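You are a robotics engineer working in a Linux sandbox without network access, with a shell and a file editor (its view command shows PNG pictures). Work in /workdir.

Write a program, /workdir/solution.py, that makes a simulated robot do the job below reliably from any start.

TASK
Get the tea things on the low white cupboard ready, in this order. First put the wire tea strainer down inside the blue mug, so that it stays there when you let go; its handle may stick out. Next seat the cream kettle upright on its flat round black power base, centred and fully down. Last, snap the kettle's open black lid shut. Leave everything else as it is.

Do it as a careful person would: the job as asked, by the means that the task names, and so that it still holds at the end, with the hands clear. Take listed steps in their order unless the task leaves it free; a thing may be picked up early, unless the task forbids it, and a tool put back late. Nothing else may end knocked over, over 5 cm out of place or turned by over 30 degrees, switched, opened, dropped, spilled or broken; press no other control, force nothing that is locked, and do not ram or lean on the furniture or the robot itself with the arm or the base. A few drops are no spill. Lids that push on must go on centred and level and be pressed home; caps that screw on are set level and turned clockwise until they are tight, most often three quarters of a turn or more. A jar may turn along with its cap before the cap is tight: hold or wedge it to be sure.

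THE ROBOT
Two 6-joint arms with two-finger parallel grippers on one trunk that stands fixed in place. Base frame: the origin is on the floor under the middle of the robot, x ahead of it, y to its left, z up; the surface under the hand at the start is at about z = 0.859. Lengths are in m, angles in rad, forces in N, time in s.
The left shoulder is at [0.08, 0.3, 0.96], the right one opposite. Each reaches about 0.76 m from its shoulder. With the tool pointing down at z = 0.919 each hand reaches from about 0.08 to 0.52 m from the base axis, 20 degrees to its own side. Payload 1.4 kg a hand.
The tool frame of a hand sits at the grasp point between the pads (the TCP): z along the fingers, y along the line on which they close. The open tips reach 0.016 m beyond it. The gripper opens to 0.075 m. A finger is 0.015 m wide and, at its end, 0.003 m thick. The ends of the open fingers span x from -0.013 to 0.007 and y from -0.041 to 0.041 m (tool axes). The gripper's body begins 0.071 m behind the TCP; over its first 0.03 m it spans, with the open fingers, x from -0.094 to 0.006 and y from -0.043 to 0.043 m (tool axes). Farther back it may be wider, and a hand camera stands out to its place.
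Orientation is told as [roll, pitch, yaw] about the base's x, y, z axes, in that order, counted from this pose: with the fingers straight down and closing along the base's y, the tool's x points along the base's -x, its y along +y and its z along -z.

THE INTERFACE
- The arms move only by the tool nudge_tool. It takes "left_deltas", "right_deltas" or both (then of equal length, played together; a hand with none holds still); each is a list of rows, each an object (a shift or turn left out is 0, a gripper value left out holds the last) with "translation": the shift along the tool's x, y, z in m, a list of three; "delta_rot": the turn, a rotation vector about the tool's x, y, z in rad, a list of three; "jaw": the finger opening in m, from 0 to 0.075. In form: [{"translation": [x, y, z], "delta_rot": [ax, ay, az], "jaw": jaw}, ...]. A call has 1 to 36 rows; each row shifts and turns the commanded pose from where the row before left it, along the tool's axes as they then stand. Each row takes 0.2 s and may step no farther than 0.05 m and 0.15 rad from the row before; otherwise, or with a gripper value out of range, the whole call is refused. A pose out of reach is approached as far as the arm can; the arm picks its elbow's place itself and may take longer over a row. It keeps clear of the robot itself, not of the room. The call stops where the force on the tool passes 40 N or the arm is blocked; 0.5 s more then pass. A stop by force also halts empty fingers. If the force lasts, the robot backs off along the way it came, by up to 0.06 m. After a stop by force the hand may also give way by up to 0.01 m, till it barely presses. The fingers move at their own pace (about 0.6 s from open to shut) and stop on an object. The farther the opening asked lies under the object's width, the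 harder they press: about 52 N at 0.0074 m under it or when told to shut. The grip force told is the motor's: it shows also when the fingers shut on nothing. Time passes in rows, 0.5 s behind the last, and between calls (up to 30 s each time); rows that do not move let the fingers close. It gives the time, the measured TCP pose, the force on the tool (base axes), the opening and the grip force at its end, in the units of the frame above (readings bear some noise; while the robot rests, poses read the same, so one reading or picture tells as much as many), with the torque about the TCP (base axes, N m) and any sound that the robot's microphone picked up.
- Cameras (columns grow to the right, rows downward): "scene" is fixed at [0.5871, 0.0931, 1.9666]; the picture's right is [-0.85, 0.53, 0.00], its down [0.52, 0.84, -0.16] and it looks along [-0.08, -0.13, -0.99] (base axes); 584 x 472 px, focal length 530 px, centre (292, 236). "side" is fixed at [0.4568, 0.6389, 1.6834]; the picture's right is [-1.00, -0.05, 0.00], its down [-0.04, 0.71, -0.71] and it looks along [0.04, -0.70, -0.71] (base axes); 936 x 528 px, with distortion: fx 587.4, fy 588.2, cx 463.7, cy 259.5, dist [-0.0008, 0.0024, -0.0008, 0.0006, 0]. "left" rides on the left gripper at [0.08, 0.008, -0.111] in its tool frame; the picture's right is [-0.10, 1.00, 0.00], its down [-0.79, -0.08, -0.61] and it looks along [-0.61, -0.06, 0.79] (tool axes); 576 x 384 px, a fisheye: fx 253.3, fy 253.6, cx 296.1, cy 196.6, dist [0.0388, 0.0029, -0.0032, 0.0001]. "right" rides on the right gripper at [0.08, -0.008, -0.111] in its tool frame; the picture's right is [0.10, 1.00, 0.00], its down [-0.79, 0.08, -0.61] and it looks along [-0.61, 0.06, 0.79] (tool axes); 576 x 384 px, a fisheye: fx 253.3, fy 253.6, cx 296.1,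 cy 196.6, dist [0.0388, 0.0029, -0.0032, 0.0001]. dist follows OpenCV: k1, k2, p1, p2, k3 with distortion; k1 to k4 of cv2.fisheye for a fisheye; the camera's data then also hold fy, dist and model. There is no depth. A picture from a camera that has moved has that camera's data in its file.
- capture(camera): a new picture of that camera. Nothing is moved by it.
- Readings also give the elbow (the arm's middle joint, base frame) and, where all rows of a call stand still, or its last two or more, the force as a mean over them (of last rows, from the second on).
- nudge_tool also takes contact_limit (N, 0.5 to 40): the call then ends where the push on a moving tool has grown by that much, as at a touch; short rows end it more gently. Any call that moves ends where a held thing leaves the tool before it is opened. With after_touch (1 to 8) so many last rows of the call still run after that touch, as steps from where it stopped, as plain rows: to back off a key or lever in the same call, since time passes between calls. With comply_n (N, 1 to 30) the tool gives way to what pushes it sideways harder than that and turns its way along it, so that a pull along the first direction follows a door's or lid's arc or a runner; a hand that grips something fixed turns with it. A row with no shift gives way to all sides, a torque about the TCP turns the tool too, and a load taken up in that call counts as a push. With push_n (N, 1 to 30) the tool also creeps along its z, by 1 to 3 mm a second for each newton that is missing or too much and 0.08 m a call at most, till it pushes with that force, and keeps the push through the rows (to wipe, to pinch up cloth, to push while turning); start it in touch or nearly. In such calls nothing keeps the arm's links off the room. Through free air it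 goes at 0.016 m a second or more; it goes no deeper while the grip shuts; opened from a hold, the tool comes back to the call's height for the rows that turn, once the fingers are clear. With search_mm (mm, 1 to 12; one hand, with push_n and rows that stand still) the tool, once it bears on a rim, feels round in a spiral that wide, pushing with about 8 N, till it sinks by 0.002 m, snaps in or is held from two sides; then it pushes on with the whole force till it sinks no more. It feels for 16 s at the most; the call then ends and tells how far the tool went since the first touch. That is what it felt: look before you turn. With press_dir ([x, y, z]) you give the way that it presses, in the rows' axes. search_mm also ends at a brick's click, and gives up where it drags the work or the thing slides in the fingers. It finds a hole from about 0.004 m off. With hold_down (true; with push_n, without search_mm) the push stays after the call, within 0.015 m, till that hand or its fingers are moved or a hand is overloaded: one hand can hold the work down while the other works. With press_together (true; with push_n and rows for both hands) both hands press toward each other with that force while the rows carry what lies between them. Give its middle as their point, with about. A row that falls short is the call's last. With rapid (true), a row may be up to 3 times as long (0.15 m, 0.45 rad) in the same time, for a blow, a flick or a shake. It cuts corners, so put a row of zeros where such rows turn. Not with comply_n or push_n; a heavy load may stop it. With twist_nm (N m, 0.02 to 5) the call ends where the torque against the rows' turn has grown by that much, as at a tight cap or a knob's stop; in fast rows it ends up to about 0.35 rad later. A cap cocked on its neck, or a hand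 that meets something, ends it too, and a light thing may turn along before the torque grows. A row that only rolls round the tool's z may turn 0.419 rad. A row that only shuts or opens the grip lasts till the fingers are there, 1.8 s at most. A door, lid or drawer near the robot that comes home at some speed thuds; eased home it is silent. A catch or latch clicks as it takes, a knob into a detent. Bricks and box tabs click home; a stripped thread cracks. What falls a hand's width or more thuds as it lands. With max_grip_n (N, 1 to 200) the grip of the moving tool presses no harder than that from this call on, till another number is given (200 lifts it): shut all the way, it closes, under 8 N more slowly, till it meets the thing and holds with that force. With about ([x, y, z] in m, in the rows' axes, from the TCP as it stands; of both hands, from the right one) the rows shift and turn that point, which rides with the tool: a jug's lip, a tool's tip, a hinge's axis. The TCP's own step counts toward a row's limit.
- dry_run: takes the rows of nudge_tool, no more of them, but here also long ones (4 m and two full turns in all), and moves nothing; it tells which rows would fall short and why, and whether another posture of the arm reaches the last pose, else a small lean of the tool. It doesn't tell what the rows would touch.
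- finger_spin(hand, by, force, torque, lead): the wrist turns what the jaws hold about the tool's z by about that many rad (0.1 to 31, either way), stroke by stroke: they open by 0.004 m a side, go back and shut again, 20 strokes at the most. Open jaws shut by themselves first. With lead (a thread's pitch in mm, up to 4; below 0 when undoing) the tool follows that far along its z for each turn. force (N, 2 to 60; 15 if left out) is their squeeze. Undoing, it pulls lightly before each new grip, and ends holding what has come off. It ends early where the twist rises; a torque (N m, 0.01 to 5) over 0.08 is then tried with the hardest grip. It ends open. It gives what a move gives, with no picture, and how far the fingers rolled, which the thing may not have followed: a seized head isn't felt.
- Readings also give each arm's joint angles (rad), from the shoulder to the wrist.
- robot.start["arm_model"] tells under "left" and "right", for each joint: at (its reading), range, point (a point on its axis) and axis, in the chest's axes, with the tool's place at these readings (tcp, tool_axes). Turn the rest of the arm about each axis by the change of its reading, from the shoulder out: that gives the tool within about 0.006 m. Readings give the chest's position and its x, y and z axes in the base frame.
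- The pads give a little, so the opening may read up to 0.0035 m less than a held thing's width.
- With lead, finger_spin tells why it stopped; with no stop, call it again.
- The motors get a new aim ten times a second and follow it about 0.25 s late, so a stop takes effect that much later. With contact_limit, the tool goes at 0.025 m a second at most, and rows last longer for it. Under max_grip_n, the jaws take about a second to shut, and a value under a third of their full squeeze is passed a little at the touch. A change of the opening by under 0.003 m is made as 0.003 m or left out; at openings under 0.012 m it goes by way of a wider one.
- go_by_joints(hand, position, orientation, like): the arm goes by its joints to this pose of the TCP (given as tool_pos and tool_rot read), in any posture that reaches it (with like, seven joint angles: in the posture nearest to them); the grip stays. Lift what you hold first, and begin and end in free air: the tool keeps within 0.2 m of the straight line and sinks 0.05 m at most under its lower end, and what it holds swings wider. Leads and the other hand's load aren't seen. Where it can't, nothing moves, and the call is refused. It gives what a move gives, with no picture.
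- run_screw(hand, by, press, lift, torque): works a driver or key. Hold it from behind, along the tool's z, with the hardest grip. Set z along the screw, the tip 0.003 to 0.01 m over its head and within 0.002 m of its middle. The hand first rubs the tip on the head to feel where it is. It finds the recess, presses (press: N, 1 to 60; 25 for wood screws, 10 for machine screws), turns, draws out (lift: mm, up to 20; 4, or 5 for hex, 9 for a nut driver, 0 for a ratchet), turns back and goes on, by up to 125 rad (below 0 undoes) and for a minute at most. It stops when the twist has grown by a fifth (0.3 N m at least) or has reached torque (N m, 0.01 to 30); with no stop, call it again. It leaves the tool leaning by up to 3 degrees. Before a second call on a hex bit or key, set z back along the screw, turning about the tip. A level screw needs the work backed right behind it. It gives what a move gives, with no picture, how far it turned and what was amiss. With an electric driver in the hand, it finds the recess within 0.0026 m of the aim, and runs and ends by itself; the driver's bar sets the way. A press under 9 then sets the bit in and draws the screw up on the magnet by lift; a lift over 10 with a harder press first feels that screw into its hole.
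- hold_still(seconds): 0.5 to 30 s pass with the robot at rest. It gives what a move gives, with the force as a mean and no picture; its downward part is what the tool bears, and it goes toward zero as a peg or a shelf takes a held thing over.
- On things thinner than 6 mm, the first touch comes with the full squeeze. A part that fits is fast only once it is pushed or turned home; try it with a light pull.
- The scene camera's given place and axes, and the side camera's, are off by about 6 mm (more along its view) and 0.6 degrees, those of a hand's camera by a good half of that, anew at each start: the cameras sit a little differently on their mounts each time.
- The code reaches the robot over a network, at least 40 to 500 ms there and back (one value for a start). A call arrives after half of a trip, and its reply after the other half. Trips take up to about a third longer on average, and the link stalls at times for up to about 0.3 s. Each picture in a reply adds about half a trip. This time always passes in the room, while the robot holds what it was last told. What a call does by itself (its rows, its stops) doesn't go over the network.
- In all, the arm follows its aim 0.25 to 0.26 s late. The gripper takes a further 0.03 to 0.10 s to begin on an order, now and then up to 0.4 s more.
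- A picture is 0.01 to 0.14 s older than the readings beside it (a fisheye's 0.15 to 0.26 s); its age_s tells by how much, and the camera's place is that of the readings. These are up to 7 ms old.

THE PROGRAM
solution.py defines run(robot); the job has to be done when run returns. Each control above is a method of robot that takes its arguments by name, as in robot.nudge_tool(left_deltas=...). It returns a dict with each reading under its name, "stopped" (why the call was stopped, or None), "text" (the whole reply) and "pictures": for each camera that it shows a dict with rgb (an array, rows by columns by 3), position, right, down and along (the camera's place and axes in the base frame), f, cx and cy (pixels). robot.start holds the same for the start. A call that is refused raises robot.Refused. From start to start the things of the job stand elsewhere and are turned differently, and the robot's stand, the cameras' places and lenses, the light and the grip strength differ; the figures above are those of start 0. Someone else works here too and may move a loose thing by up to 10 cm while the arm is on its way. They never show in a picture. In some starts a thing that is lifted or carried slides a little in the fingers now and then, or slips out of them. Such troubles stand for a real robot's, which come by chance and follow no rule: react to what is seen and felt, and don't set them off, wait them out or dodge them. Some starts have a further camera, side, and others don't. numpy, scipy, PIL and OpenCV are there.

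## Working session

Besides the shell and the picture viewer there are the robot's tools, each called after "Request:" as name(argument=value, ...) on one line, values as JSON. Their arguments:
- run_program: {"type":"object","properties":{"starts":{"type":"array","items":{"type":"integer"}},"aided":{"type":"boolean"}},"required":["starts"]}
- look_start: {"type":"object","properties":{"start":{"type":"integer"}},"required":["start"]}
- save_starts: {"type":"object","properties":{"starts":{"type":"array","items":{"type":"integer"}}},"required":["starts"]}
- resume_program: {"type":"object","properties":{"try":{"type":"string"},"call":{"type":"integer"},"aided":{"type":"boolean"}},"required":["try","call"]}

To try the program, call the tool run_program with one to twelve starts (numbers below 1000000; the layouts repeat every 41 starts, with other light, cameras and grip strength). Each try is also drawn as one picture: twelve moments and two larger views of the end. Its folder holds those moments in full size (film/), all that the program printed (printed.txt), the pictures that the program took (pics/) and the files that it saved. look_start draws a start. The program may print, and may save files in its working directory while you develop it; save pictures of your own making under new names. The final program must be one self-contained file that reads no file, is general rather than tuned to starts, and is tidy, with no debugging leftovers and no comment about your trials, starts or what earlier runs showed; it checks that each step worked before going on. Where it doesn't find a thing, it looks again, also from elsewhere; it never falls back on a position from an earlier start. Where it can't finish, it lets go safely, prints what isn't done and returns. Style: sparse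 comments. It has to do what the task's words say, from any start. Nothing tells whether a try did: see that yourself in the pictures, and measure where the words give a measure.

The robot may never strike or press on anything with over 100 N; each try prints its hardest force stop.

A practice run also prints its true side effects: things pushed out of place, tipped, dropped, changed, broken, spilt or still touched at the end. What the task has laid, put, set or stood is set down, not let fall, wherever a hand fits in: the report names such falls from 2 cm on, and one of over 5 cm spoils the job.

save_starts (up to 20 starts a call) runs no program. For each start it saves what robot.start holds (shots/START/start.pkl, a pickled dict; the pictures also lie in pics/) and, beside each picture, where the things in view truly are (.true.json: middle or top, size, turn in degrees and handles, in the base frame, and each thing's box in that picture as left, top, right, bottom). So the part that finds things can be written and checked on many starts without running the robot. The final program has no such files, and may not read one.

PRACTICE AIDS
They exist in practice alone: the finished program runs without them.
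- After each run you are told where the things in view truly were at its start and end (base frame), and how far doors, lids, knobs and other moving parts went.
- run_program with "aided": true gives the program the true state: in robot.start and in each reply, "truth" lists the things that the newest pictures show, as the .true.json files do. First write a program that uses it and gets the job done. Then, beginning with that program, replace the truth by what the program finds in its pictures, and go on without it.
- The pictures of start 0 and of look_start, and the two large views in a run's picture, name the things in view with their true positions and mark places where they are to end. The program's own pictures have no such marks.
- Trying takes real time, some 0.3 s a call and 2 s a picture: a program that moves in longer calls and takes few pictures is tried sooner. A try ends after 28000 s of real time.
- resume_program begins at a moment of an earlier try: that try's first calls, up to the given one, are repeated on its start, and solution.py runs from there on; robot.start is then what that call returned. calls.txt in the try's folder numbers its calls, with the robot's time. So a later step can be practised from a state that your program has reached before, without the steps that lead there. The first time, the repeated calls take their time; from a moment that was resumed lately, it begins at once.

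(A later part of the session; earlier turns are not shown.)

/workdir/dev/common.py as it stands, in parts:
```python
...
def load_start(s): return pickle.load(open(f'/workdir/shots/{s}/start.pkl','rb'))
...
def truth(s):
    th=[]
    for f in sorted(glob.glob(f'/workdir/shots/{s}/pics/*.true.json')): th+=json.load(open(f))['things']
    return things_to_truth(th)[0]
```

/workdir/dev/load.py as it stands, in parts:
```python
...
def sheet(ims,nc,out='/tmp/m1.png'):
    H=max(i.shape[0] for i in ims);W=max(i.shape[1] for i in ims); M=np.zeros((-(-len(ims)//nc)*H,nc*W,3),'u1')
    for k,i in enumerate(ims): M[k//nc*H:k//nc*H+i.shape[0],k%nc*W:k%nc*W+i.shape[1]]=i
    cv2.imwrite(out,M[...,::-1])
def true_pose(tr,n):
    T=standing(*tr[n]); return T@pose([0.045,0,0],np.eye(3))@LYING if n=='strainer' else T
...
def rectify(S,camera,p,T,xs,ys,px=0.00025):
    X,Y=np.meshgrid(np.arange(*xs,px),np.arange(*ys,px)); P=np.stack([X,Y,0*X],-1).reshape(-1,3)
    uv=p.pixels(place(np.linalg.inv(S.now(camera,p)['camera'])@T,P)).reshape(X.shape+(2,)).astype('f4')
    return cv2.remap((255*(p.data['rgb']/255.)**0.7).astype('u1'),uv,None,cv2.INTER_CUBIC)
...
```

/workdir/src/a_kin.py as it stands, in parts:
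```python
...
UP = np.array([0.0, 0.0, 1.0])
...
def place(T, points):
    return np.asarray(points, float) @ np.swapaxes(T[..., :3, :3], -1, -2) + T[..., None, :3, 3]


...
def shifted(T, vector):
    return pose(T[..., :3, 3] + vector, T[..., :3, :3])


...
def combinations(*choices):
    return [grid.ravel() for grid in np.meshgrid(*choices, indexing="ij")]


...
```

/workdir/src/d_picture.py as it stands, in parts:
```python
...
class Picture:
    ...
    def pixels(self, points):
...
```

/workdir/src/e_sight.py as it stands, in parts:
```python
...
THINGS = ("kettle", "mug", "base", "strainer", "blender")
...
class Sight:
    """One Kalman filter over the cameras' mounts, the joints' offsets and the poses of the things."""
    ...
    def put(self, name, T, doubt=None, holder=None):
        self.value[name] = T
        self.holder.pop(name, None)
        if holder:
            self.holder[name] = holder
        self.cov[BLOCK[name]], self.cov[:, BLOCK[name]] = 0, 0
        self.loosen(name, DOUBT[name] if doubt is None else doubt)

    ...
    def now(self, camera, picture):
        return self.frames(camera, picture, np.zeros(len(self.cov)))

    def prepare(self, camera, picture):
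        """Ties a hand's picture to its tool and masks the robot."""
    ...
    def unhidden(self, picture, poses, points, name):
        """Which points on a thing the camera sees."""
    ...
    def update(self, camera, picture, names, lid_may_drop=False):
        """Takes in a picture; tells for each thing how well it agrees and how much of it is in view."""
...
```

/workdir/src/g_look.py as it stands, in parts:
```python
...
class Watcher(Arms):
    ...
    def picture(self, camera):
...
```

```bash
cd /workdir; cat src/i_kettle.py
```

```text
# ---------------------------------------------------------------- the kettle

KETTLE_CENTRE = (0.005, 0.0, 0.08)
KETTLE_BALLS = np.array([(0, 0, 0.07, 0.078), (0, 0, 0.15, 0.068), (-0.065, 0, 0.185, 0.014), (0.055, -0.095, 0.024, 0.018)]
                        + [(0.056, y, z, 0.03) for y, z in ((0.035, 0.26), (-0.035, 0.26), (0, 0.295))]
                        + [(x, y, 0.02, 0.03) for x, y, _ in circle(0.05, 0, 10)[0]])
HANDLE_JAW = 0.046
WHOLE_KETTLE = ("kettle", "kettle handle", "kettle lid")
CARRY_HEIGHT = 0.043


def handle_grip(dip, height=0.124):
    """The tool in the kettle's frame: the fingers take the handle's upright and their tips prop the wall."""
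    axes = tool_axes(np.pi, dip)
    return pose([np.interp(height, [0.08, 0.19], [0.0686, 0.0554]), 0, height] - axes @ [-0.008, 0, 0.016], axes)


def way_in(grip):
    """How far back from a grip the fingertips are clear of the handle."""
    return (grip[:3, 3] - [0.1225, 0, grip[2, 3]]) @ grip[:3, 2] + 0.045


def upright(K, height):
    return shifted(standing(K[0, 3], K[1, 3], yaw_of(K)), UP * height)


def hops(*poses):
    return np.concatenate([between(A, B, 0.04, 0.15) for A, B in zip(poses, poses[1:])])


class KettleJob(StrainerJob):
    def on_base(self, yaw, height=0.0):
        B = self.sight.where("base")
        return B @ pose(UP * (SEAT + height), turn(np.asarray(yaw - yaw_of(B))[..., None] * UP))

    def rate_carry(self, hand, held, kettles):
        load = balls_in_tool(held, KETTLE_BALLS)
        return self.ease(hand, kettles @ np.linalg.inv(held), 0.025, load=load, touch=("table", "base"), skip=WHOLE_KETTLE)

    def plan_seat(self, hand, held):
        """Merit of the best turn for the kettle on its base, and that turn."""
        away = self.sight.where("base")[:3, 3] - arm_root(hand)
        turns = np.arange(-0.9, 0.91, 0.1)
        yaws = np.arctan2(away[1], away[0]) + np.pi + turns
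        merit = np.minimum(*(self.rate_carry(hand, held, self.on_base(yaws, height)) for height in (0.0, 0.02)))
        back = backed(self.on_base(yaws) @ np.linalg.inv(held), 0.075)
        merit = np.minimum(merit, self.ease(hand, back, HANDLE_JAW, skip=WHOLE_KETTLE))
        merit -= 0.3 * np.abs(turns)
        return merit.max(), yaws[merit.argmax()]

    def plan_handle(self, K):
        """Merit, hand and grip of the best hold for carrying a kettle that stands at K."""
        best = (-1.0, None, None)
        for hand in SIDE:
            self.furnish(hand).things["kettle"] = K
            for dip in (0.56, 0.48, 0.4):
                grip = handle_grip(dip)
                merit = self.ease(hand, backed(K @ grip, np.array([[0.0], [0.075]])), HANDLE_JAW, 0.008, skip=WHOLE_KETTLE[:2]).min()
                merit = min(merit, self.plan_seat(hand, np.linalg.inv(grip))[0]) - 1.5 * (0.56 - dip)
                best = max(best, (merit, hand, grip), key=lambda b: b[0])
        return best

    def plan_turn(self):
        """Hand, grip and way for turning the kettle on the cupboard, by its handle, which is taken from the side."""
        K, best = self.sight.where("kettle"), (-9.0, None)
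        skews, dips, heights = combinations(np.arange(-0.3, 0.41, 0.1), np.arange(0.1, 0.7, 0.1), [0.1, 0.125])
        for hand, side in SIDE.items():
            grips = pose(0.1225 * X_AXIS + UP * heights[:, None], tool_axes(side * (skews - np.pi / 2), dips))
            angles = np.arange(0, min(side * (np.pi - yaw_of(K)) % (2 * np.pi), 2.5), 0.15)[:, None]
            for shift in [np.zeros(3), *circle(0.025, 0, 8)[0]]:
                room = self.furnish(hand)
                kettles = shifted(K @ pose(np.zeros(3), turn(side * angles * UP)), shift * np.minimum(angles / 0.6, 1))
                gaps = (room.distance(place(kettles, KETTLE_BALLS[:, :3]), ("table", *WHOLE_KETTLE)) - KETTLE_BALLS[:, 3]).min(1)
                gaps = np.minimum(gaps - min(gaps[0] - 0.005, 0), kettles[:, 0, 3] - room.front - 0.075)
                ease = []
                for room.things["kettle"] in kettles:
                    tools = room.things["kettle"] @ grips
                    ease.append(self.ease(hand, np.stack([tools, backed(tools, 0.045)]), HANDLE_JAW, 0.008, skip=("kettle handle",)))
                on_way, clear_of = np.moveaxis(ease, 1, 0)
                ease = np.minimum(np.minimum.accumulate(np.minimum(on_way, gaps[:, None] / 0.01)), np.minimum(clear_of, clear_of[0]))
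                merit = np.where((ease > 0.15) & (angles > 0.3), np.minimum(ease, 0.8) + 0.5 * angles, -99) - 4 * np.linalg.norm(shift)
                step, i = np.unravel_index(merit.argmax(), merit.shape)
                merit = merit[step, i] + max(self.plan_handle(kettles[step])[0], 0)
                best = max(best, (merit, (hand, grips[i], kettles[1:step + 1])), key=lambda b: b[0])
        if best[1] is None:
            raise Trouble("the kettle's handle is out of reach")
        return best[1]

    def plan_carry(self, hand, start, goal):
        self.furnish(hand)
        held, middle, best = self.sight.value["kettle"], shifted(goal, (start - goal)[:3, 3] / 2), (-9.0, None)
        for width in np.linspace(0, 1, 60):
            d = self.rng.normal(size=3) * width
            via = middle @ pose(0.07 * d * [1, 1, 0], turn(UP * (0.3 * d[2] + wrap(yaw_of(start) - yaw_of(goal)) / 2)))
            path = hops(start, via, goal) if width else hops(start, goal)
            merit = self.rate_carry(hand, held, path)
            best = max(best, (0.7 * merit.min() + 0.3 * merit.mean() - 0.02 * len(path), path), key=lambda b: b[0])
        return best[1]

    def take_handle(self, hand, grip):
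        sight = self.sight

        def tool_at(distance):
            return backed(sight.where("kettle") @ grip, distance)

        self.go_home(other(hand))
        self.furnish(hand)
        near = way_in(grip)
        far = max(near + 0.035, near, key=lambda distance: min(self.ease(hand, tool_at(distance)[None], HANDLE_JAW)[0], 0.5))
        self.travel(hand, tool_at(far), HANDLE_JAW)
        self.look(hand, "kettle")
        self.settle(hand, tool_at(near), 0.002)
        self.look(hand, "kettle")
        sight.ground_base()
        self.handled.add("kettle")
        self.slide(hand, tool_at(0.007))
        self.settle(hand, tool_at(0.0), tries=2)
        self.grip(hand, 0.0)
        sight.loosen("kettle", [0.002, 0.002, 0.001, 0.01, 0.01, 0.03])
        self.look(hand)
        sight.hand_over("kettle", hand, [0.001] * 3 + [0.01] * 3)
        self.load[hand] = balls_in_tool(sight.value["kettle"], KETTLE_BALLS)
        self.weight, self.bias, self.hold = 0.0, np.zeros(6), sight.jaw[hand]
        if "kettle" in self.doubted or not 0.014 < sight.jaw[hand] < 0.027:
            raise Lost("the kettle's handle isn't in the fingers")

    def aim_past(self, hand, K):
        """Aims the joints past the kettle's pose K by as much as they give under its weight and their friction."""
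        sight = self.sight
        held, slack = sight.value["kettle"], SLACK + self.weight * SLACK_PER_NEWTON
        q = inverse(hand, K @ np.linalg.inv(held))[0] - sight.value[hand + " joints"]
        way = np.clip((q - sight.joints[hand]) / 0.003, -1, 1)
        return self.command(hand, q + self.weight * sag(hand, q, spot(held, KETTLE_CENTRE)) + self.bias + 0.85 * slack * way)

    def bear(self, hand, K, hanging=True):
        """Takes the kettle toward K; while it hangs free, the joints' lag tells its weight."""
        sight = self.sight
        before = sight.joints[hand]
        stopped = self.aim_past(hand, K)
        if stopped or abs(sight.jaw[hand] - self.hold) > 0.002:
            self.doubted.add("kettle")
            raise Lost(f"the kettle can't be carried on: {stopped or 'it has slipped in the fingers'}")
        if hanging:
            give = sag(hand, sight.joints[hand], spot(sight.value["kettle"], KETTLE_CENTRE))
            moved, slack = sight.joints[hand] - before, SLACK + self.weight * SLACK_PER_NEWTON
            rest = self.lag(hand) - self.weight * give - self.bias
            rest -= np.where(np.abs(moved) > 0.002, slack * np.sign(moved), np.clip(rest, -slack, slack))
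            more = (rest * give / slack**2).sum() / (give**2 / slack**2).sum()
            more = np.clip(more, -0.5, 0.5)
            self.weight += more
            self.bias = np.clip(self.bias + 0.7 * (rest - more * give), -0.025, 0.025)

    def check_kettle(self, hand, *needed):
        sight = self.sight
        sight.loosen("kettle", [0.001, 0.001, 0.002, 0.02, 0.04, 0.02], (0.11, 0, 0.16))
        sight.loosen(hand + " joints", [0.003, 0.006, 0.006, 0.006, 0.005, 0.005])
        self.look(hand, "kettle", *needed)

    def lift_kettle(self, hand):
        sight = self.sight
        K = sight.where("kettle")
        goal = upright(K, K[2, 3] - TABLE + 0.022)
        for self.weight in (3.5, 7.0):
            self.bear(hand, shifted(K, 0.001 * self.weight * UP), hanging=False)
        for self.weight in np.arange(9.0, 16.0, 1.0):
            self.bear(hand, goal, hanging=False)
            self.check_kettle(hand)
            K = sight.where("kettle")
            if K[2, 3] - 0.078 * np.sin(tilt_of(K)) > goal[2, 3] - 0.014:
                return
        raise Lost("the kettle doesn't come up")

    def seating(self):
        """How far the kettle is off the middle of its base, how far above its seat, and how much it leans."""
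        K = np.linalg.inv(self.sight.where("base")) @ self.sight.where("kettle")
        return np.linalg.norm(K[:2, 3]), K[2, 3] - SEAT, tilt_of(K)

    def kettle_is_seated(self, within):
        off, above, lean = self.seating()
        return off < within and abs(above) / 0.0033 + lean / 0.043 < 1.3 and not self.doubted & {"kettle", "base"}

    def carry(self, hand, goal, *needed):
        sight = self.sight
        height = CARRY_HEIGHT + min(sight.where("base")[2, 3] - TABLE, 0.004)
        self.bear(hand, upright(sight.where("kettle"), height))
        self.check_kettle(hand)
        path = self.plan_carry(hand, upright(sight.where("kettle"), height), upright(goal, height))
        # A short first step turns the joints' friction round while the kettle is still in the clear.
        for K in [between(upright(sight.where("kettle"), height), path[0], 0.015)[0], *path]:
            self.bear(hand, K)
            self.check_kettle(hand, *needed)
            self.look("scene", *needed)
            if needed and np.linalg.norm((sight.where("kettle") - K)[:2, 3]) > 0.018:
                raise Lost("something is in the kettle's way")

    def seat_error(self):
        return (self.sight.where("kettle") - self.on_base(0.0))[:3, 3] * [1, 1, 0]

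    def lower_on_base(self, hand):
        """Centres the kettle just over its seat and lets it down; a miss is allowed for the next time."""
        yaw, allowance = yaw_of(self.sight.where("kettle")), np.zeros(3)
        for attempt in range(4):
            for _ in range(4):
                self.bear(hand, shifted(self.on_base(yaw, 0.01), allowance))
                self.check_kettle(hand, "base")
                self.look("scene")
                miss = np.linalg.norm(self.seat_error() - allowance)
                if miss < 0.0025:
                    break
            if miss > 0.008:
                raise Lost("the kettle can't be centred over the base")
            weight = self.weight
            for self.weight, height in ((weight, 0.002), (0.65 * weight, 0.0)):
                self.bear(hand, shifted(self.on_base(yaw, height), allowance), hanging=False)
            self.check_kettle(hand, "base")
            self.look("scene")
            if attempt == 3 or self.kettle_is_seated(0.003):
                return
            allowance -= 0.5 * np.clip(self.seat_error(), -0.005, 0.005)
            self.weight = weight
            self.bear(hand, self.on_base(yaw, 0.018), hanging=False)

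    def bring_to_base(self, hand):
        sight = self.sight
        origin = sight.where("kettle")
        self.lift_kettle(hand)
        try:
            if self.seating()[0] > 0.015:
                self.furnish(hand)
                self.carry(hand, self.on_base(self.plan_seat(hand, sight.value["kettle"])[1]), "base")
            self.lower_on_base(hand)
        except Lost:
            if "kettle" not in self.doubted:
                self.carry(hand, origin)
            raise

    def turn_kettle(self, hand, kettles):
        for part in np.array_split(kettles, 1 + len(kettles) // 5):
            stopped = self.slide(hand, *part @ np.linalg.inv(self.sight.value["kettle"]))
            if stopped:
                raise Lost(f"the kettle doesn't turn: {stopped}")
            self.sight.loosen("kettle", [0.002, 0.002, 0.002, 0.02, 0.02, 0.1], (0.1225, 0, 0.11))
            self.check_kettle(hand)

    def set_kettle_down(self, hand):
        """Lets the kettle down where it is, hands its weight over and draws back."""
        sight = self.sight
        K = sight.where("kettle")
        if not self.kettle_is_seated(0.006):
            K = kettle_at_rest(upright(K, 0.0), sight.where("base"))
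        for share in (0.85, 0.55, 0.0):
            self.weight, self.bias = share * self.weight, share * self.bias
            if sight.jaw[hand] > 0.012:
                self.aim_past(hand, K)
        self.command(hand, sight.joints[hand])
        back = way_in(np.linalg.inv(sight.value["kettle"])) + 0.005
        self.let_go(hand, "kettle", HANDLE_JAW)
        sight.loosen("kettle", [0.002, 0.002, 0.005, 0.02, 0.02, 0.02])
        self.slide(hand, backed(self.tool(hand), back))
        self.look(hand)
        self.look("scene")

    def put_kettle_on_base(self):
        for attempt in range(7):
            try:
                self.find("kettle", "base", "mug", "blender")
                if self.kettle_is_seated(0.0032 + 0.0004 * attempt):
                    return
                merit, hand, grip = self.plan_handle(self.sight.where("kettle"))
                if merit < 0.1:
                    hand, grip, way_round = self.plan_turn()
                try:
                    self.take_handle(hand, grip)
                    if merit < 0.1:
                        self.turn_kettle(hand, way_round)
                    else:
                        self.bring_to_base(hand)
                finally:
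                    if "kettle" in self.sight.holder:
                        self.set_kettle_down(hand)
            except Lost as reason:
                print(f"Trying again: {reason}.")
        raise Trouble("the kettle isn't seated on its base")
```

```bash
cd /workdir; cat src/h_strainer.py src/j_lid.py src/k_job.py src/z_run.py
```

```text
# ---------------------------------------------------------------- the strainer

PINCH_JAW, NEAR_JAW = 0.04, 0.026
OVER_MUG = 0.12
STRAINER_BALLS = np.array([(0, 0, -0.004, 0.035), (0.04, 0, 0, 0.009), (-0.05, 0, 0, 0.009),
                           (-0.11, 0, 0, 0.009), (-0.133, 0, 0, 0.009)])


def balls_in_tool(held, balls):
    return np.hstack([place(held, balls[:, :3]), balls[:, 3:]])


def over(T, height):
    return shifted(backed(T, height / 2), UP * height / 2)


def pinch(S, along, dip, cant, roll, jaw=PINCH_JAW):
    """Tool poses that pinch the handle's wires, and the strainer's pose in the tool once the pads have squared it."""
    along, dip, cant, roll = np.broadcast_arrays(along, dip, cant, roll)
    lean = turn(cant[..., None] * S[:3, 0])
    wires = S[:3, 3] - along[..., None] * S[:3, 0]
    T = pose(wires, lean @ tool_axes(yaw_of(S), dip, roll))
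    tips = [(x, y, 0.016) for x in (0.005, -0.008) for y in (-jaw / 2, jaw / 2)]
    height = np.maximum(wires[..., 2] - 0.01 - 0.01 * np.abs(cant), TABLE - 0.004)
    T = backed(T, ((height - place(T, tips)[..., 2].min(-1)) / -T[..., 2, 2])[..., None])
    squaring = turn(-X_AXIS * wrap(4 * np.arctan2(S[2, 1], S[2, 2])) / 4)
    return T, np.linalg.inv(T) @ pose(S[:3, 3], lean @ S[:3, :3] @ squaring)


class StrainerJob(Watcher):
    def plan_dip(self, hand, held):
        """Merit and pose of the best way into the mug for the strainer as it is held."""
        yaw, tilt = combinations(ALL_ROUND[::2], np.arange(0.05, 0.56, 0.1))
        side = -1 if held[2, 2] > 0.4 else 1
        down = strainer_in_mug(self.sight.where("mug"), yaw, tilt, side) @ np.linalg.inv(held)
        merit = self.ease(hand, down, 0.035, touch=("mug",), skip=("strainer",))
        for T in (shifted(down, OVER_MUG * UP), shifted(backed(down, 0.07), 0.03 * UP)):
            merit[merit > 0] = np.minimum(merit[merit > 0], self.ease(hand, T[merit > 0], 0.035, skip=("strainer",)))
        merit += 0.1 - 0.3 * np.abs(tilt - 0.4) - 0.05 * np.abs(inverse(hand, down)[0][:, 4:]).sum(1)
        i = merit.argmax()
        return merit[i], (yaw[i], tilt[i], side)

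    def rate_pinches(self, hand, tools):
        merit = self.ease(hand, tools, PINCH_JAW, 0.015, touch=("table",), skip=("strainer",))
        return np.minimum(merit, self.ease(hand, over(tools, 0.05), PINCH_JAW, 0.015, skip=("strainer",)))

    def pinches(self, S, hand, rolls):
        """The free pinches with their merits, best first."""
        ways = np.array(combinations([0.07, 0.082, 0.094], np.arange(0.85, 2.45, 0.15), [0, -0.17, 0.17, -0.34, 0.34], rolls)).T
        self.furnish(hand)
        merit = self.rate_pinches(hand, pinch(S, *ways.T)[0])
        along, dip, cant, _ = ways.T
        merit -= 4 * np.abs(along - 0.08) + 0.2 * np.abs(dip - 1.5) + np.abs(cant) * (0.8 + 50 * (along - 0.07)) + 0.1 * (hand == "left")
        # The higher fingertip has to get under the wires' top.
        merit[S[2, 3] - along * S[2, 0] - TABLE < np.where(cant, 0.003 + 0.02 * np.abs(cant), -1)] = -1
        return [(merit[i], ways[i]) for i in np.argsort(-merit) if merit[i] > -0.2]

    def plan_pick(self, S):
        """Merit, hand and way of the best pinch that also goes into the mug, with the camera over the bowl."""
        best = (-1.0, None, None)
        for hand in ("right", "left"):
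            for merit, way in self.pinches(S, hand, [np.pi]):
                if merit > best[0]:
                    best = max(best, (min(merit, self.plan_dip(hand, pinch(S, *way)[1])[0]), hand, way), key=lambda b: b[0])
        return best

    def plan_lay(self, hand, held):
        """Merit and tool pose for laying the held strainer down where it is easy to take up again."""
        room, blender = self.furnish(hand), self.sight.where("blender")[:3, 3]
        draws = self.rng.uniform([blender[0] - 0.17, blender[1], -np.pi], [blender[0], blender[1] + 0.55, np.pi], (1200, 3))
        lie = min(LIES, key=lambda lie: lie[2, :3] @ held[2, :3])
        S = pose(np.c_[draws[:, :2], np.full(len(draws), TABLE)], turn(draws[:, 2:] * UP)) @ lie
        balls = place(S, STRAINER_BALLS[:, :3])
        clear = (room.distance(balls, ("table", "strainer")) - STRAINER_BALLS[:, 3]).min(1) > 0.02
        S = S[clear & (balls[..., 0].min(1) > room.front + 0.03)]
        tools = shifted(S @ np.linalg.inv(held), 0.002 * UP)
        merit, best = self.rate_pinches(hand, tools), (-1.0, None)
        for i in np.argsort(-merit + 0.1 * np.abs(inverse(hand, tools)[0] - self.sight.posture(hand)).max(1))[:60]:
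            if merit[i] > best[0] and best[0] < 0.8:
                best = max(best, (min(merit[i], self.plan_pick(S[i])[0]), tools[i]), key=lambda b: b[0])
        return best

    def pick_strainer(self, hand, way):
        sight = self.sight

        def tool_at(height):
            return over(pinch(sight.where("strainer"), *way)[0], height)

        self.travel(hand, tool_at(0.05), PINCH_JAW)
        S, picture = sight.where("strainer"), self.picture(hand)
        if "strainer" in self.handled and abs(S[2, 2]) > 0.9 and S[2, 3] < TABLE + 0.045:
            sight.choose_way_up(hand, picture, self.last["scene"].pose[:3, 3])
        self.take_in(hand, picture)
        if "strainer" in self.doubted or S[2, 2] * sight.where("strainer")[2, 2] < -0.5:
            raise Lost("the strainer doesn't lie as it seemed to")
        self.settle(hand, tool_at(0.022), 0.002)
        self.look(hand, "strainer")
        self.settle(hand, tool_at(0.0), 0.0015, tries=3)
        self.handled.add("strainer")
        T, held = pinch(sight.where("strainer"), *way, NEAR_JAW)
        if way[2]:
            # Leaning fingers reach lower once they are nearly shut.
            self.grip(hand, NEAR_JAW)
            self.settle(hand, T, 0.001, tries=2)
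        self.grip(hand, 0.0)
        sight.put("strainer", held, [0.003, 0.001, 0.002, 0.05, 0.05, 0.03], hand)
        self.load[hand] = balls_in_tool(held, STRAINER_BALLS)
        on_rim = self.tool(hand)[2, 3] > TABLE + 0.06
        self.slide(hand, shifted(self.tool(hand), 0.055 * UP) if on_rim else over(self.tool(hand), 0.04))
        self.check_strainer(hand)

    def fingers_empty(self, hand):
        """The opening tells this only if the wires lie side by side between the pads."""
        return self.sight.jaw[hand] < 0.006 and abs(self.sight.value["strainer"][1, 1]) > 0.7

    def check_strainer(self, hand, *needed):
        sight = self.sight
        if self.fingers_empty(hand):
            self.doubted.add("strainer")
            raise Lost("the strainer isn't in the fingers")
        sight.loosen("strainer", [0.001, 0.0005, 0.0005, 0.01, 0.03, 0.01], np.linalg.inv(sight.value["strainer"])[:3, 3])
        self.look(hand, "strainer", *needed)
        self.load[hand] = balls_in_tool(sight.value["strainer"], STRAINER_BALLS)

    def lay_strainer(self, hand):
        T = self.plan_lay(hand, self.sight.value["strainer"])[1]
        if T is None:
            raise Trouble("there is no place to lay the strainer down")
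        self.travel(hand, over(T, 0.04))
        self.settle(hand, T, 0.002, tries=2)
        self.let_go(hand, "strainer", PINCH_JAW)
        self.slide(hand, over(self.tool(hand), 0.06))
        self.doubted.add("strainer")

    def dip_strainer(self, hand):
        """Lowers the held strainer into the mug and lets go; False if it is held the wrong way for that."""
        sight = self.sight
        self.furnish(hand)
        merit, way = self.plan_dip(hand, sight.value["strainer"])
        if merit < 0.1:
            return False

        def tool_at(height):
            return shifted(strainer_in_mug(sight.where("mug"), *way), UP * height) @ np.linalg.inv(sight.value["strainer"])

        self.travel(hand, self.vantage(hand, tool_at(OVER_MUG), "mug"))
        self.check_strainer(hand, "mug")
        self.furnish(hand)
        merit, way = self.plan_dip(hand, sight.value["strainer"])
        if merit < 0:
            return False
        self.travel(hand, tool_at(OVER_MUG))
        self.check_strainer(hand, "mug")
        ring = sight.value["strainer"][:3, 3]
        for height, within, tries in ((0.095, 0.001, 4), (0.06, 0.0015, 2), (0.03, 0.002, 1), (0.0, 0.002, 2)):
            miss = self.settle(hand, tool_at(height), within, ring, tries)
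            if miss > 0.012:
                break
        if miss > 0.012 and height > 0:
            self.slide(hand, tool_at(OVER_MUG))
            self.doubted.add("mug")
            raise Lost("the strainer didn't go into the mug")
        self.let_go(hand, "strainer", 0.035)
        sight.loosen("strainer", [0.002, 0.002, 0.002, 0.1, 0.15, 0.1])
        self.slide(hand, shifted(backed(self.tool(hand), 0.07), 0.03 * UP))
        self.look(hand)
        return True

    def let_go(self, hand, name, jaw):
        if name in self.sight.holder:
            self.sight.hand_over(name, None, [0.003, 0.003, 0.003, 0.02, 0.02, 0.02])
        self.load[hand] = None
        self.grip(hand, jaw)

    def strainer_is_in(self):
        """It has to show where it was let go, or else its mesh has to fill the mug's mouth with no handle across the rim."""
        sight = self.sight
        for hand in SIDE:
            self.go_home(hand)
        self.find("mug")
        self.look("scene", "mug")
        picture = self.last["scene"]
        if "strainer" not in self.doubted:
            ring = spot(np.linalg.inv(sight.where("mug")), sight.where("strainer")[:3, 3])
            if from_can(ring, 0.025, 0, 0.075) > 0:
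                return False
            if self.verdict["strainer"][1] > 0.2 or sight.mesh_in_mug(picture) is None:
                return True
            self.doubted.add("strainer")
        return sight.mesh_in_mug(picture) and sight.search_on_rim(picture)[0] < FOUND["strainer"]

    def choose_pinch(self):
        """A pinch that leads into the mug, or else one by which the strainer can be laid down elsewhere."""
        S = self.sight.where("strainer")
        merit, hand, way = self.plan_pick(S)
        for either in SIDE if merit < 0.35 else ():
            for plain, plain_way in self.pinches(S, either, [0, np.pi])[:1]:
                if plain - 0.3 > merit:
                    merit, hand, way = plain - 0.3, either, plain_way
        if hand is None:
            self.doubted.add("strainer")
            raise Lost("the strainer is out of reach")
        return hand, way

    def put_strainer_in_mug(self):
        sight = self.sight
        for attempt in range(16):
            hand = sight.holder.get("strainer")
            if attempt == 3:
                self.handled.add("strainer")
            try:
                if hand and self.fingers_empty(hand):
                    self.let_go(hand, "strainer", PINCH_JAW)
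                    self.doubted.add("strainer")
                    self.slide(hand, over(self.tool(hand), 0.03))
                elif hand:
                    self.find("mug")
                    if "strainer" in self.doubted or not self.dip_strainer(hand):
                        self.lay_strainer(hand)
                elif "strainer" in self.handled and self.strainer_is_in():
                    if "strainer" in self.doubted:
                        sight.put("strainer", sight.search_in_mug(self.last["scene"])[1])
                    self.watched.discard("strainer")
                    self.doubted.discard("strainer")
                    return
                else:
                    self.find(*THINGS)
                    hand, way = self.choose_pinch()
                    self.go_home(other(hand))
                    self.pick_strainer(hand, way)
            except Lost as reason:
                print(f"Trying again: {reason}.")
        raise Trouble("the strainer isn't in the mug")
# ---------------------------------------------------------------- the lid

LID_JAW = 0.045
TIPS = np.array([0.003, 0.0, 0.015])
LID_FALLS = 1.0


def lid_touch(K, angle, reach, axes, gap=0.0):
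    """Tool poses with a fingertip on either side of the knob, reach from the hinge and gap over the lid."""
    L = K @ lid_pose(angle)
    return pose(spot(L, [0.06, 0, 0.007 + gap]) - np.asarray(reach)[..., None] * L[:3, 0] - axes @ TIPS, axes)


class LidJob(KettleJob):
    def plan_touch(self, *angles):
        """The best hand, reach and tool axes for touching the lid at these angles."""
        K, best = self.sight.where("kettle"), (-9.0, None)
        turns, dips, reach = combinations(np.arange(-0.9, 0.91, 0.1), np.arange(0.0, 0.9, 0.07), [0.052, 0.062, 0.072, 0.083])
        axes = tool_axes(yaw_of(K) + np.pi + turns, dips)
        tools = np.stack([lid_touch(K, angle, reach, axes, gap) for angle in angles for gap in (0.0, 0.03)])
        for hand in SIDE:
            self.furnish(hand)
            ease = self.ease(hand, tools, LID_JAW, 0.015, touch=("kettle",), skip=("kettle lid",)).min(0)
            merit = ease * (1 + np.minimum(dips, 0.3) + 0.2 * dips + 20 * (reach - 0.075) - 0.2 * np.abs(turns))
            merit = np.where(ease > 0.1, merit - 0.3 * np.abs(inverse(hand, tools[0])[0][:, 4:]).sum(1), -9)
            i = merit.argmax()
            best = max(best, (merit[i], (hand, reach[i], axes[i])), key=lambda b: b[0])
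        if best[1] is None:
            raise Trouble("the kettle's lid is out of reach")
        return best[1]

    def tip_lid(self):
        """Pushes the lid over until it drops onto its catch."""
        hand, reach, axes = self.plan_touch(LID_OPEN, LID_FALLS)

        def tool_at(angle, gap=0.0):
            return lid_touch(self.sight.where("kettle"), angle, reach, axes, gap)

        self.go_home(other(hand))
        self.travel(hand, tool_at(LID_OPEN, 0.03), LID_JAW)
        for end in (LID_FALLS, 0.75, 0.5, None):
            self.look(hand)
            if not self.sight.lid_is_up(hand, self.last[hand]):
                self.room.lid_open, self.sight.lid = False, LID_AJAR
                return
            if end:
                self.slide(hand, *map(tool_at, np.linspace(LID_OPEN, end, 4)), step=0.008)
                self.slide(hand, tool_at(LID_OPEN, 0.03))
        raise Trouble("the kettle's lid doesn't come down")

    def press_lid(self):
        """Bears down on the lid, harder step by step, until its catch clicks."""
        sight = self.sight
        hand, reach, axes = self.plan_touch(LID_AJAR)

        def tool_at(gap):
            return lid_touch(sight.where("kettle"), LID_AJAR, reach, axes, gap)

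        self.go_home(other(hand))
        self.travel(hand, tool_at(0.03), LID_JAW)
        self.look(hand)
        self.settle(hand, tool_at(0.008), 0.002, TIPS)
        self.slide(hand, tool_at(0.0))
        q = inverse(hand, tool_at(-0.005))[0] - sight.value[hand + " joints"]
        for force in (2, 5, 8, 11, 14, 17, 19, 21, 23):
            if self.clicks:
                break
            stopped = self.command(hand, q - force * sag(hand, q, TIPS))
            if stopped or np.linalg.norm((spot(self.tool(hand), TIPS) - spot(tool_at(0.0), TIPS))[:2]) > 0.012:
                break
        for force in np.linspace(0, force, 1 + force // 7, endpoint=False)[::-1]:
            self.command(hand, q - force * sag(hand, q, TIPS))
        self.slide(hand, tool_at(0.035))
        self.look(hand)

    def shut_lid(self):
        self.clicks = 0
        for _ in range(4):
            try:
                self.find("kettle")
                if self.room.lid_open:
                    self.tip_lid()
                self.press_lid()
                if self.clicks:
                    return
            except Lost as reason:
                print(f"Trying again: {reason}.")
        raise Trouble("the lid's catch hasn't clicked")
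# ---------------------------------------------------------------- the whole job


class Job(LidJob):
    def get_ready(self):
        self.seek("scene")
        for hand in SIDE:
            self.slide(hand, shifted(self.tool(hand), 0.07 * UP), step=0.03)
            self.go_home(hand)
        self.seek("scene")

    def stand_clear(self):
        """Sets down whatever is still held and takes the hands away."""
        for hand in SIDE:
            for clear_up in (self.empty_hand, self.go_home):
                try:
                    clear_up(hand)
                except (Trouble, self.robot.Refused) as reason:
                    print(f"While clearing the {hand} hand: {reason}.")

    def empty_hand(self, hand):
        if self.sight.holder.get("kettle") == hand:
            self.set_kettle_down(hand)
        if self.sight.holder.get("strainer") == hand:
            self.lay_strainer(hand)

    def check_result(self):
        self.stand_clear()
        self.look("scene")
        self.find("kettle", "base", "mug")
        if self.sight.mesh_in_mug(self.last["scene"]) is False:
            raise Trouble("the strainer doesn't show in the mug any more")
        if not self.kettle_is_seated(0.007):
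            raise Trouble("the kettle doesn't look seated any more")
def run(robot):
    job = Job(robot)
    steps = [("looking round", job.get_ready), ("strainer in the mug", job.put_strainer_in_mug),
             ("kettle on its base", job.put_kettle_on_base), ("lid shut", job.shut_lid), ("last check", job.check_result)]
    try:
        while steps:
            steps[0][1]()
            print(f"Done: {steps.pop(0)[0]}.")
    except (Trouble, robot.Refused) as reason:
        job.stand_clear()
        print(f"Stopped: {reason}. Not done: {', '.join(name for name, _ in steps)}.")
```

```bash
cd /workdir; cat dev/build.sh dev/devlib.py dev/exp11.py dev/exp13.py dev/exp15.py dev/ed.py dev/sum.sh; cat /tmp/a.py | head -80
```

```text
#!/bin/bash
# usage: build.sh [experiment file]
cd /workdir
if [ -n "$1" ]; then cat src/[a-z]_*.py dev/devlib.py "$1" > solution.py; else python - <<'P'
import glob
open('/workdir/solution.py','w').write('\n\n'.join(open(f).read().strip('\n')+'\n' for f in sorted(glob.glob('/workdir/src/[a-z]_*.py'))))
P
fi
python -m py_compile solution.py

import pickle,sys,time
sys.path.insert(0,'/workdir/dev')
from common import things_to_truth
np.set_printoptions(precision=3,suppress=True,linewidth=200)
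COUNT=[0]; LOG=[]
def draw(sight,camera,pic,tag=''):
    im=(255*(pic.data['rgb']/255.)**0.7).astype('u1'); poses=sight.now(camera,pic)
    for n in THINGS:
        if n not in poses: continue
        t=sight.in_view(pic,poses,n)[0]
        if len(t)<2: continue
        uv,nn=pic.project(np.linalg.inv(poses['camera'])@poses[n],t); d,q=pic.nearest_edges(uv,nn,t[:,9],2)
        for u,dd,qq in zip(uv,d,q): cv2.circle(im,tuple(np.round(u).astype(int)),1,(0,255,0) if qq>0.3 and abs(dd)<1.3 else (255,0,0),-1)
    im=im[::-1,::-1].copy() if pic.fisheye else im
    cv2.putText(im,f'{COUNT[0]} {tag}',(5,20),0,0.6,(255,255,0),2); cv2.imwrite(f'v{COUNT[0]:02d}.jpg',im[...,::-1])
def caller():
    f=sys._getframe(2)
    while f.f_code.co_name in ('look','take_in','check_strainer','check_kettle','_ti','seek'): f=f.f_back
    return f.f_code.co_name
def seat(B):
    if 'kettle' in B.sight.value and 'base' in B.sight.value and hasattr(B,'seating'):
        o,a,l=B.seating()
        if o<0.02: return [f'seat {o*1e3:.1f} {a*1e3:.1f} {l*57.3:.1f}']
    return []
_take_in=Watcher.take_in
def _ti(self,camera,pic):
    pre=(self.sight.state(),dict(self.sight.holder),dict(self.sight.joints),dict(self.sight.jaw),self.sight.lid,set(self.doubted))
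    _take_in(self,camera,pic); COUNT[0]+=1; tag=caller(); draw(self.sight,camera,pic,tag)
    pickle.dump((camera,pic.data,pre),open(f'p{COUNT[0]:02d}.pkl','wb'))
    if not(camera=='scene' and tag=='carry' and not self.doubted) and tag!='get_ready' or (self.doubted and COUNT[0]>1): print(COUNT[0],f"t{self.reply['t']:.0f}",camera[0],tag[:14],' '.join(f'{n[:2]}{g*100:.0f}/{s*10:.0f}' for n,(g,s) in self.verdict.items() if s>0.05 and (g<AGREES[n]+0.12 or n in self.sight.holder or (n=='base' and s<0.6))),*(['DOUBT',*self.doubted] if self.doubted else []),*[f'j{self.sight.jaw[h]*1e3:.1f} in{(self.sight.value[n][:3,3]*1e3).round().astype(int)}'+(f' z{(self.sight.where(n)[2,3]-TABLE)*1e3:.0f} W{self.weight:.1f}' if n=='kettle' else '') for n,h in self.sight.holder.items()],*seat(self))
Watcher.take_in=_ti
def tell(B,*names,camera='scene'):
    for t in B.robot.capture(camera=camera).get('truth',[]):
        if t['name'] in names and 'top' not in t: print('   TRUE',t['name'],t.get('centre'),'yaw',t.get('yaw'),'tilt',t.get('tilt'),t.get('foot_top_z'),t.get('now') or '')
_take=Arms.take
def _tk(self,r):
    _take(self,r)
    extra=[l for l in r.get('text','').split('\n') if l and not l.startswith(('t:','left_','right_','chest','truth','stops so far','left joints','right joints','taken'))]
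    if r.get('stopped') or extra: print('  !!',(' | '.join(extra) or r.get('stopped'))[:110])
Arms.take=_tk
def pad(): print(' '*3000+'.')

_level=Sight.ground_base
def _lv(self):
    T=self.value['base']; _level(self); U=self.value['base']; print('   level',round((T[2,3]-TABLE)*1e3,1),(T[:2,2]*57.3).round(1),round((U[2,3]-TABLE)*1e3,1),(U[:2,2]*57.3).round(1))
Sight.ground_base=_lv

def resume(cls,robot,run):
    st,aim,way,fitted,joints=pickle.load(open(f'/workdir/runs/{run}/state.pkl','rb'))[:5]
    r=dict(robot.start); 
    class R:
        Refused=robot.Refused
        def __getattr__(s,k): return getattr(robot,k)
    R.start=robot.hold_still(seconds=0.5); B=cls(R()); B.sight.restore(st); B.aim,B.way,B.fitted=aim,way,fitted
    B.doubted=set(); B.handled={'kettle'}; return B
def lid_truth(B):
    th=B.robot.capture(camera='scene').get('truth',[])
    return [(t.get('now') if t['name']!='kettle' else (t['centre'],t['yaw'],t['tilt'])) for t in th if t['name'] in('kettle lid','kettle')]

_pick=StrainerJob.pick_strainer
def _pk(self,hand,way): print('   pinch',hand,way.round(2)); return _pick(self,hand,way)
StrainerJob.pick_strainer=_pk
_cmd=Arms.command
def _cm(self,hand,q):
    r=_cmd(self,hand,q); f=sys._getframe(1)
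    if f.f_code.co_name=='press_lid' and 'click' in self.reply['text']: print('   latch at',f.f_locals['force'],'reach',f.f_locals['reach'])
    return r
Arms.command=_cm
def take_over(robot,run,k,handled=('strainer',)):
    camera,data,pre=pickle.load(open(f'/workdir/runs/{run}/p{k:02d}.pkl','rb'))
    class R:
        Refused=robot.Refused
        def __getattr__(s,k): return getattr(robot,k)
    R.start=robot.hold_still(seconds=0.5); B=Job(R()); S=B.sight; S.restore(pre[0]); S.holder=pre[1]; S.lid=pre[4]; B.doubted=set(pre[5]); B.handled=set(handled)
    for h in SIDE: B.command(h,S.joints[h])
    return B

for _n in ('put_strainer_in_mug','put_kettle_on_base','shut_lid'):
    def _wrap(f,n):
        def g(B):
            f(B); S=B.sight; pickle.dump((S.state(),B.aim,B.way,B.fitted,S.joints),open(f'state_{n[:5]}.pkl','wb')); print('==',n,f"t{B.reply['t']:.0f}")
        return g
    setattr(Job,_n,_wrap(getattr(Job,_n),_n))
_run=run
def run(robot):
    try: _run(robot)
    finally: pad()
def run(robot):
    B=Job(robot)
    try:
        B.get_ready(); B.put_kettle_on_base(); print('SEATED',np.round(B.seating(),4)); B.shut_lid(); B.stand_clear(); print('DONE')
    except Trouble as e: print('TROUBLE',e)
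    pad()
SHOT=[0]
def shot(B,tag,cams=('scene','side','left')):
    for cam in cams:
        try: r=B.robot.capture(camera=cam)
        except Exception as e: continue
        d=r['pictures'][cam]; p=Picture(d); c=B.sight.where('base')[:3,3]+0.02*UP; im=(255*(d['rgb']/255.)**0.5).astype('u1')
        if cam=='left': im=im[::-1,::-1][:,96:480].copy(); im=cv2.resize(im,(300,300),interpolation=cv2.INTER_AREA)
        else:
            uv=p.pixels(spot(np.linalg.inv(p.pose),c)); k=300/(0.36*d['f']/np.linalg.norm(p.pose[:3,3]-c))
            im=cv2.warpAffine(im,np.float32([[k,0,150-uv[0]*k],[0,k,150-uv[1]*k]]),(300,300),flags=cv2.INTER_CUBIC)
        cv2.putText(im,tag,(5,20),0,0.6,(255,255,0),2); cv2.imwrite(f'c{SHOT[0]:02d}.png',im[...,::-1]); SHOT[0]+=1
        if cam=='scene':
            for t in r.get('truth',[]):
                if t['name'] in('kettle base cord','kettle base') and 'top' not in t: print('   ',tag,t['name'],t['centre'],t.get('yaw'),t.get('corners') if 'cord' in t['name'] else '')
CARRY_HEIGHT=0.075
def tr(B,tag):
    th={t['name']:t for t in B.robot.capture(camera='scene').get('truth',[]) if 'top' not in t}
    o=''
    if 'kettle' in th: k=th['kettle']; a=np.array(k['centre'])-0.0315*heading(np.radians(k['yaw'])); o+=f" K{a.round(4)} tilt {k.get('tilt')} foot {k.get('foot_top_z')}"
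    if 'kettle base' in th: k=th['kettle base']; o+=f" B{k['centre']} {k['yaw']} {k.get('tilt')}"
    print('   TRUE',tag,o)
def lower(self,hand):
    yaw=yaw_of(self.sight.where('kettle')); tr(self,'over')
    for h in (0.045,0.035,0.025,0.018,0.012,0.012):
        self.bear(hand,self.on_base(yaw,h)); self.check_kettle(hand); self.look('scene')
    tr(self,'hover')
    w=self.weight
    for self.weight,h in ((0.85*w,0.006),(0.7*w,0.003),(0.5*w,0.0)):
        self.bear(hand,self.on_base(yaw,h),hanging=False); self.check_kettle(hand); self.look('scene')
    tr(self,'down')
KettleJob.lower_on_base=lower
def run(robot):
    B=Job(robot)
    try:
        B.get_ready(); tr(B,'start'); m,h,g=B.plan_handle(B.sight.where('kettle')); B.take_handle(h,g)
        try: B.bring_to_base(h)
        except Lost as e: print('LOST',e)
        B.kettle_is_seated=lambda w: B.seating()[0]<0.02
        B.set_kettle_down(h); tr(B,'free'); shot(B,'free'); B.shut_lid(); shot(B,'lid'); B.stand_clear(); tr(B,'end')
    except Trouble as e: print('TROUBLE',e)
    pad()
def sub(f,a,b,n=1):
    f='/workdir/'+f if '/' in f else __import__('glob').glob(f'/workdir/src/{f}_*.py')[0]
    s=open(f).read(); assert s.count(a)==n,(f,a,s.count(a)); open(f,'w').write(s.replace(a,b))
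def swap(f,start,end,new):
    f='/workdir/'+f if '/' in f else __import__('glob').glob(f'/workdir/src/{f}_*.py')[0]
    s=open(f).read(); i=s.index(start); j=s.index(end,i+1) if end else len(s); open(f,'w').write(s[:i]+new+s[j:])
#!/bin/bash
for d in /workdir/runs/$1*/; do echo "== $(basename $d)"; grep -v '^$' $d/printed.txt | grep -E 'Trying|Stopped|While|!!|TROUBLE|DONE|latch|pinch|DOUBT|^==|Error|Trace|note' | grep -v 'heard: click$' | cut -c1-${2:-120}; done
exec(open('/workdir/dev/load.py').read())
for k in range(7,14):
    S,c,p=replay('034_start18',k)
    if c in SIDE:
        T=S.tool(c); print(k,c,S.posture(c).round(2),S.value[c+' joints'].round(2),'back',inverse(c,backed(T,0.05))[0].round(2),round(yaw_of(S.where('kettle'))*57.3), S.where('kettle')[:3,3].round(3))
```

```bash
cd /workdir; dev/build.sh; ls shots | tr '\n' ' '; echo; cat dev/load.py; cat dev/common.py | head -40; ls runs | tail -30 | tr '\n' ' '
```

```text
0 1 10 11 12 13 14 15 16 17 18 19 2 20 21 22 23 24 25 26 27 28 29 3 30 31 32 33 34 35 36 37 38 39 4 5 6 7 8 9 
import sys,time; sys.path[:0]=['/workdir/dev']
from common import *
for _f in sorted(glob.glob('/workdir/src/[a-y]_*.py')): exec(compile(open(_f).read(),_f,'exec'))
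def draw(sight,camera,pic,k=1.5,names=None):
    im=cv2.resize((255*(pic.data['rgb']/255.)**0.7).astype('u1'),None,fx=k,fy=k,interpolation=cv2.INTER_CUBIC); poses=sight.now(camera,pic)
    for n in names or THINGS:
        if n not in poses: continue
        t=sight.in_view(pic,poses,n)[0]
        if len(t)<2: continue
        uv,nn=pic.project(np.linalg.inv(poses['camera'])@poses[n],t); d,q=pic.nearest_edges(uv,nn,t[:,9],2)
        for u,dd,qq in zip(uv,d,q): cv2.circle(im,tuple(np.round((u+0.5)*k-0.5).astype(int)),1,(0,255,0) if qq>0.3 and abs(dd)<1.3 else (255,0,0),-1)
    return im[::-1,::-1].copy() if pic.fisheye else im
def sheet(ims,nc,out='/tmp/m1.png'):
    H=max(i.shape[0] for i in ims);W=max(i.shape[1] for i in ims); M=np.zeros((-(-len(ims)//nc)*H,nc*W,3),'u1')
    for k,i in enumerate(ims): M[k//nc*H:k//nc*H+i.shape[0],k%nc*W:k%nc*W+i.shape[1]]=i
    cv2.imwrite(out,M[...,::-1])
def true_pose(tr,n):
    T=standing(*tr[n]); return T@pose([0.045,0,0],np.eye(3))@LYING if n=='strainer' else T
def replay(run,k):
    camera,data,pre=pickle.load(open(sorted(glob.glob(f'/workdir/runs/{run}*'),key=len)[0]+f'/p{k:02d}.pkl','rb'))
    S=Sight(); S.restore(pre[0]); S.holder,S.joints,S.jaw,S.lid=pre[1:5]; p=Picture(data); S.prepare(camera,p); S.doubted=pre[5]
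    return S,camera,p
def rectify(S,camera,p,T,xs,ys,px=0.00025):
    X,Y=np.meshgrid(np.arange(*xs,px),np.arange(*ys,px)); P=np.stack([X,Y,0*X],-1).reshape(-1,3)
    uv=p.pixels(place(np.linalg.inv(S.now(camera,p)['camera'])@T,P)).reshape(X.shape+(2,)).astype('f4')
    return cv2.remap((255*(p.data['rgb']/255.)**0.7).astype('u1'),uv,None,cv2.INTER_CUBIC)
class Fake:
    def __init__(s,st): s.start=st
def rejob(run,k,cls=None):
    S,c,p=replay(run,k); S.update(c,p,[n for n in THINGS if n not in S.doubted]); B=(cls or Job)(Fake(load_start(0))); B.sight=S; B.doubted=set(); B.last[c]=p
    for n,h in S.holder.items(): B.load[h]=balls_in_tool(S.value[n],STRAINER_BALLS if n=='strainer' else KETTLE_BALLS)
    return B
def parts(B,hand,q,jaw,load=None):
    c,r=robot_balls(hand,q,jaw,load); allp=("kettle","kettle handle","kettle lid","mug","base","strainer","blender"); o={}
    g=B.room.distance(c,allp+('table',))-r; o['room']=(round(g.min(),3),int(g.argmin())); o['table']=round((c[:,2]-r-TABLE).min(),3)
    for n in allp:
        T=B.room.things.get(n.split()[0])
        if T is not None:
            g=from_part(n,(c-T[:3,3])@T[:3,:3])-r
            if g.min()<0.03: o[n]=(round(g.min(),3),int(g.argmin()))
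    return {k:(tuple(map(float,v)) if type(v)==tuple else float(v)) for k,v in o.items()}
import json,glob,pickle,os
import numpy as np
np.set_printoptions(precision=4,suppress=True,linewidth=200)
def load_start(s): return pickle.load(open(f'/workdir/shots/{s}/start.pkl','rb'))
def things_to_truth(things):
    T={}
    for t in things: T.setdefault(t['name']+('_top' if 'top' in t else ''),t)
    o={}
    d=lambda a: np.array([np.cos(a),np.sin(a)])
    if 'kettle' in T:
        y=np.radians(T['kettle']['yaw']); c=np.array(T['kettle']['centre'][:2]); o['kettle']=np.r_[c-0.0315*d(y),y]
    if 'mug' in T:
        y=np.radians(T['mug']['yaw']); o['mug']=np.r_[np.array(T['mug']['centre'][:2])-0.0185*d(y),y]
    if 'mug_top' in T: o['mug']=np.r_[T['mug_top']['top'][:2],np.radians(T['mug_top']['yaw'])]
    if 'kettle base' in T: o['base']=np.r_[T['kettle base']['centre'][:2],np.radians(T['kettle base']['yaw'])]
    if 'tea strainer' in T:
        y=np.radians(T['tea strainer']['yaw']); o['strainer']=np.r_[np.array(T['tea strainer']['centre'][:2]),y]
    if 'blender' in T: o['blender']=np.r_[T['blender']['centre'][:2],0]
    return o,T
def truth(s):
    th=[]
    for f in sorted(glob.glob(f'/workdir/shots/{s}/pics/*.true.json')): th+=json.load(open(f))['things']
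    return things_to_truth(th)[0]
031_start11 031_start13 031_start14 031_start16 031_start17 031_start19 031_start2 031_start20 031_start8 032_start17 033_start32 034_start15 034_start18 035_start21 035_start22 035_start25 035_start26 035_start27 035_start28 035_start29 035_start31 036_start38 037_start23 037_start24 037_start30 037_start32 037_start38 037_start5 038_start24 038_start30 
```

```bash
cd /workdir; export OMP_NUM_THREADS=1; python - <<'P'
import sys; sys.path.insert(0,'dev')
from ed import *
open('/workdir/src/e_sight.py','a').write('''

    def cord_across_base(self, picture):
        """Whether an even ridge of light or shade runs across the base's dish in the view from above."""
        poses = self.now("scene", picture)
        grid = np.stack([*combinations(*[np.arange(-0.1, 0.1, 0.001)] * 2), np.full(200**2, 0.025)], -1)
        points, seen = place(poses["base"], grid), np.hypot(grid[:, 0], grid[:, 1]) < 0.068
        seen[seen] = self.unhidden(picture, poses, points[seen], "base")
        uv = picture.pixels(place(np.linalg.inv(poses["camera"]), points)).reshape(200, 200, 2)
        dish = cv2.remap(picture.light, uv.astype(np.float32), None, cv2.INTER_LINEAR)
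        angle, offset, shift, bend = (v[:, None] for v in combinations(np.arange(0, np.pi, 0.06), np.arange(-45, 46, 1.5),
                                                                       [-20, 0, 20], [-0.006, 0, 0.006]))
        along = np.linspace(-35, 35, 24)
        chords = (shift + along + 1j * (offset + bend * along**2)) * np.exp(1j * angle) + 100.5 + 100.5j

        def read(layer, aside):
            at = chords + 1j * aside * np.exp(1j * angle)
            return layer.reshape(200, 200)[at.real.astype(int), at.imag.astype(int)]

        ridge = (read(dish, 5) + read(dish, -5) - 2 * read(dish, 0))[read(seen, 0).all(1)]
        return np.max(np.abs(ridge.mean(1)) / (ridge.std(1) + 0.01), initial=0)
''')
P
cat > /tmp/a.py <<'P'
exec(open('/workdir/dev/load.py').read())
out=[]
for s in sorted(int(d) for d in os.listdir('/workdir/shots')):
    st=load_start(s); tr=truth(s)
    if 'base' not in tr: continue
    S=Sight(); S.read(st); p=Picture(st['pictures']['scene']); S.prepare('scene',p)
    for n in THINGS:
        if n in tr: S.put(n,true_pose(tr,n))
    S.update('scene',p,THINGS); t=time.time()
    out.append((s,round(float(S.cord_across_base(p)),1)))
print(out,time.time()-t)
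P
python /tmp/a.py
```

```text
[(0, 1.3), (1, 1.4), (2, 1.2), (3, 1.3), (4, 1.3), (5, 3.7), (6, 1.3), (7, 1.0), (8, 1.3), (9, 1.3), (10, 1.1), (11, 1.1), (12, 1.1), (13, 1.2), (14, 1.2), (15, 1.0), (16, 1.2), (17, 1.2), (18, 1.5), (19, 1.4), (20, 1.1), (21, 1.2), (22, 1.6), (23, 2.1), (24, 1.2), (25, 1.5), (26, 1.3), (27, 1.2), (28, 1.3), (29, 1.3), (30, 0.9), (31, 1.8), (32, 5.0), (33, 1.3), (34, 1.3), (35, 1.1), (36, 1.3), (37, 1.4), (38, 3.2), (39, 1.2)] 0.29912757873535156
```

```bash
cd /workdir; export OMP_NUM_THREADS=1; cat > /tmp/a.py <<'P'
exec(open('/workdir/dev/load.py').read())
ims=[]
for s in (5,23,32,38,31,22,18,25):
    st=load_start(s); tr=truth(s)
    S=Sight(); S.read(st); p=Picture(st['pictures']['scene']); S.prepare('scene',p)
    for n in THINGS:
        if n in tr: S.put(n,true_pose(tr,n))
    S.update('scene',p,THINGS)
    im=rectify(S,'scene',p,shifted(S.value['base'],0.025*UP),(-.1,.1),(-.1,.1),0.0008); im=(255*(im/255.)**0.6).astype('u1'); cv2.putText(im,str(s),(5,20),0,0.6,(255,255,0),2); ims.append(im)
sheet(ims,4)
P
python /tmp/a.py
```

```text
(no output)
```

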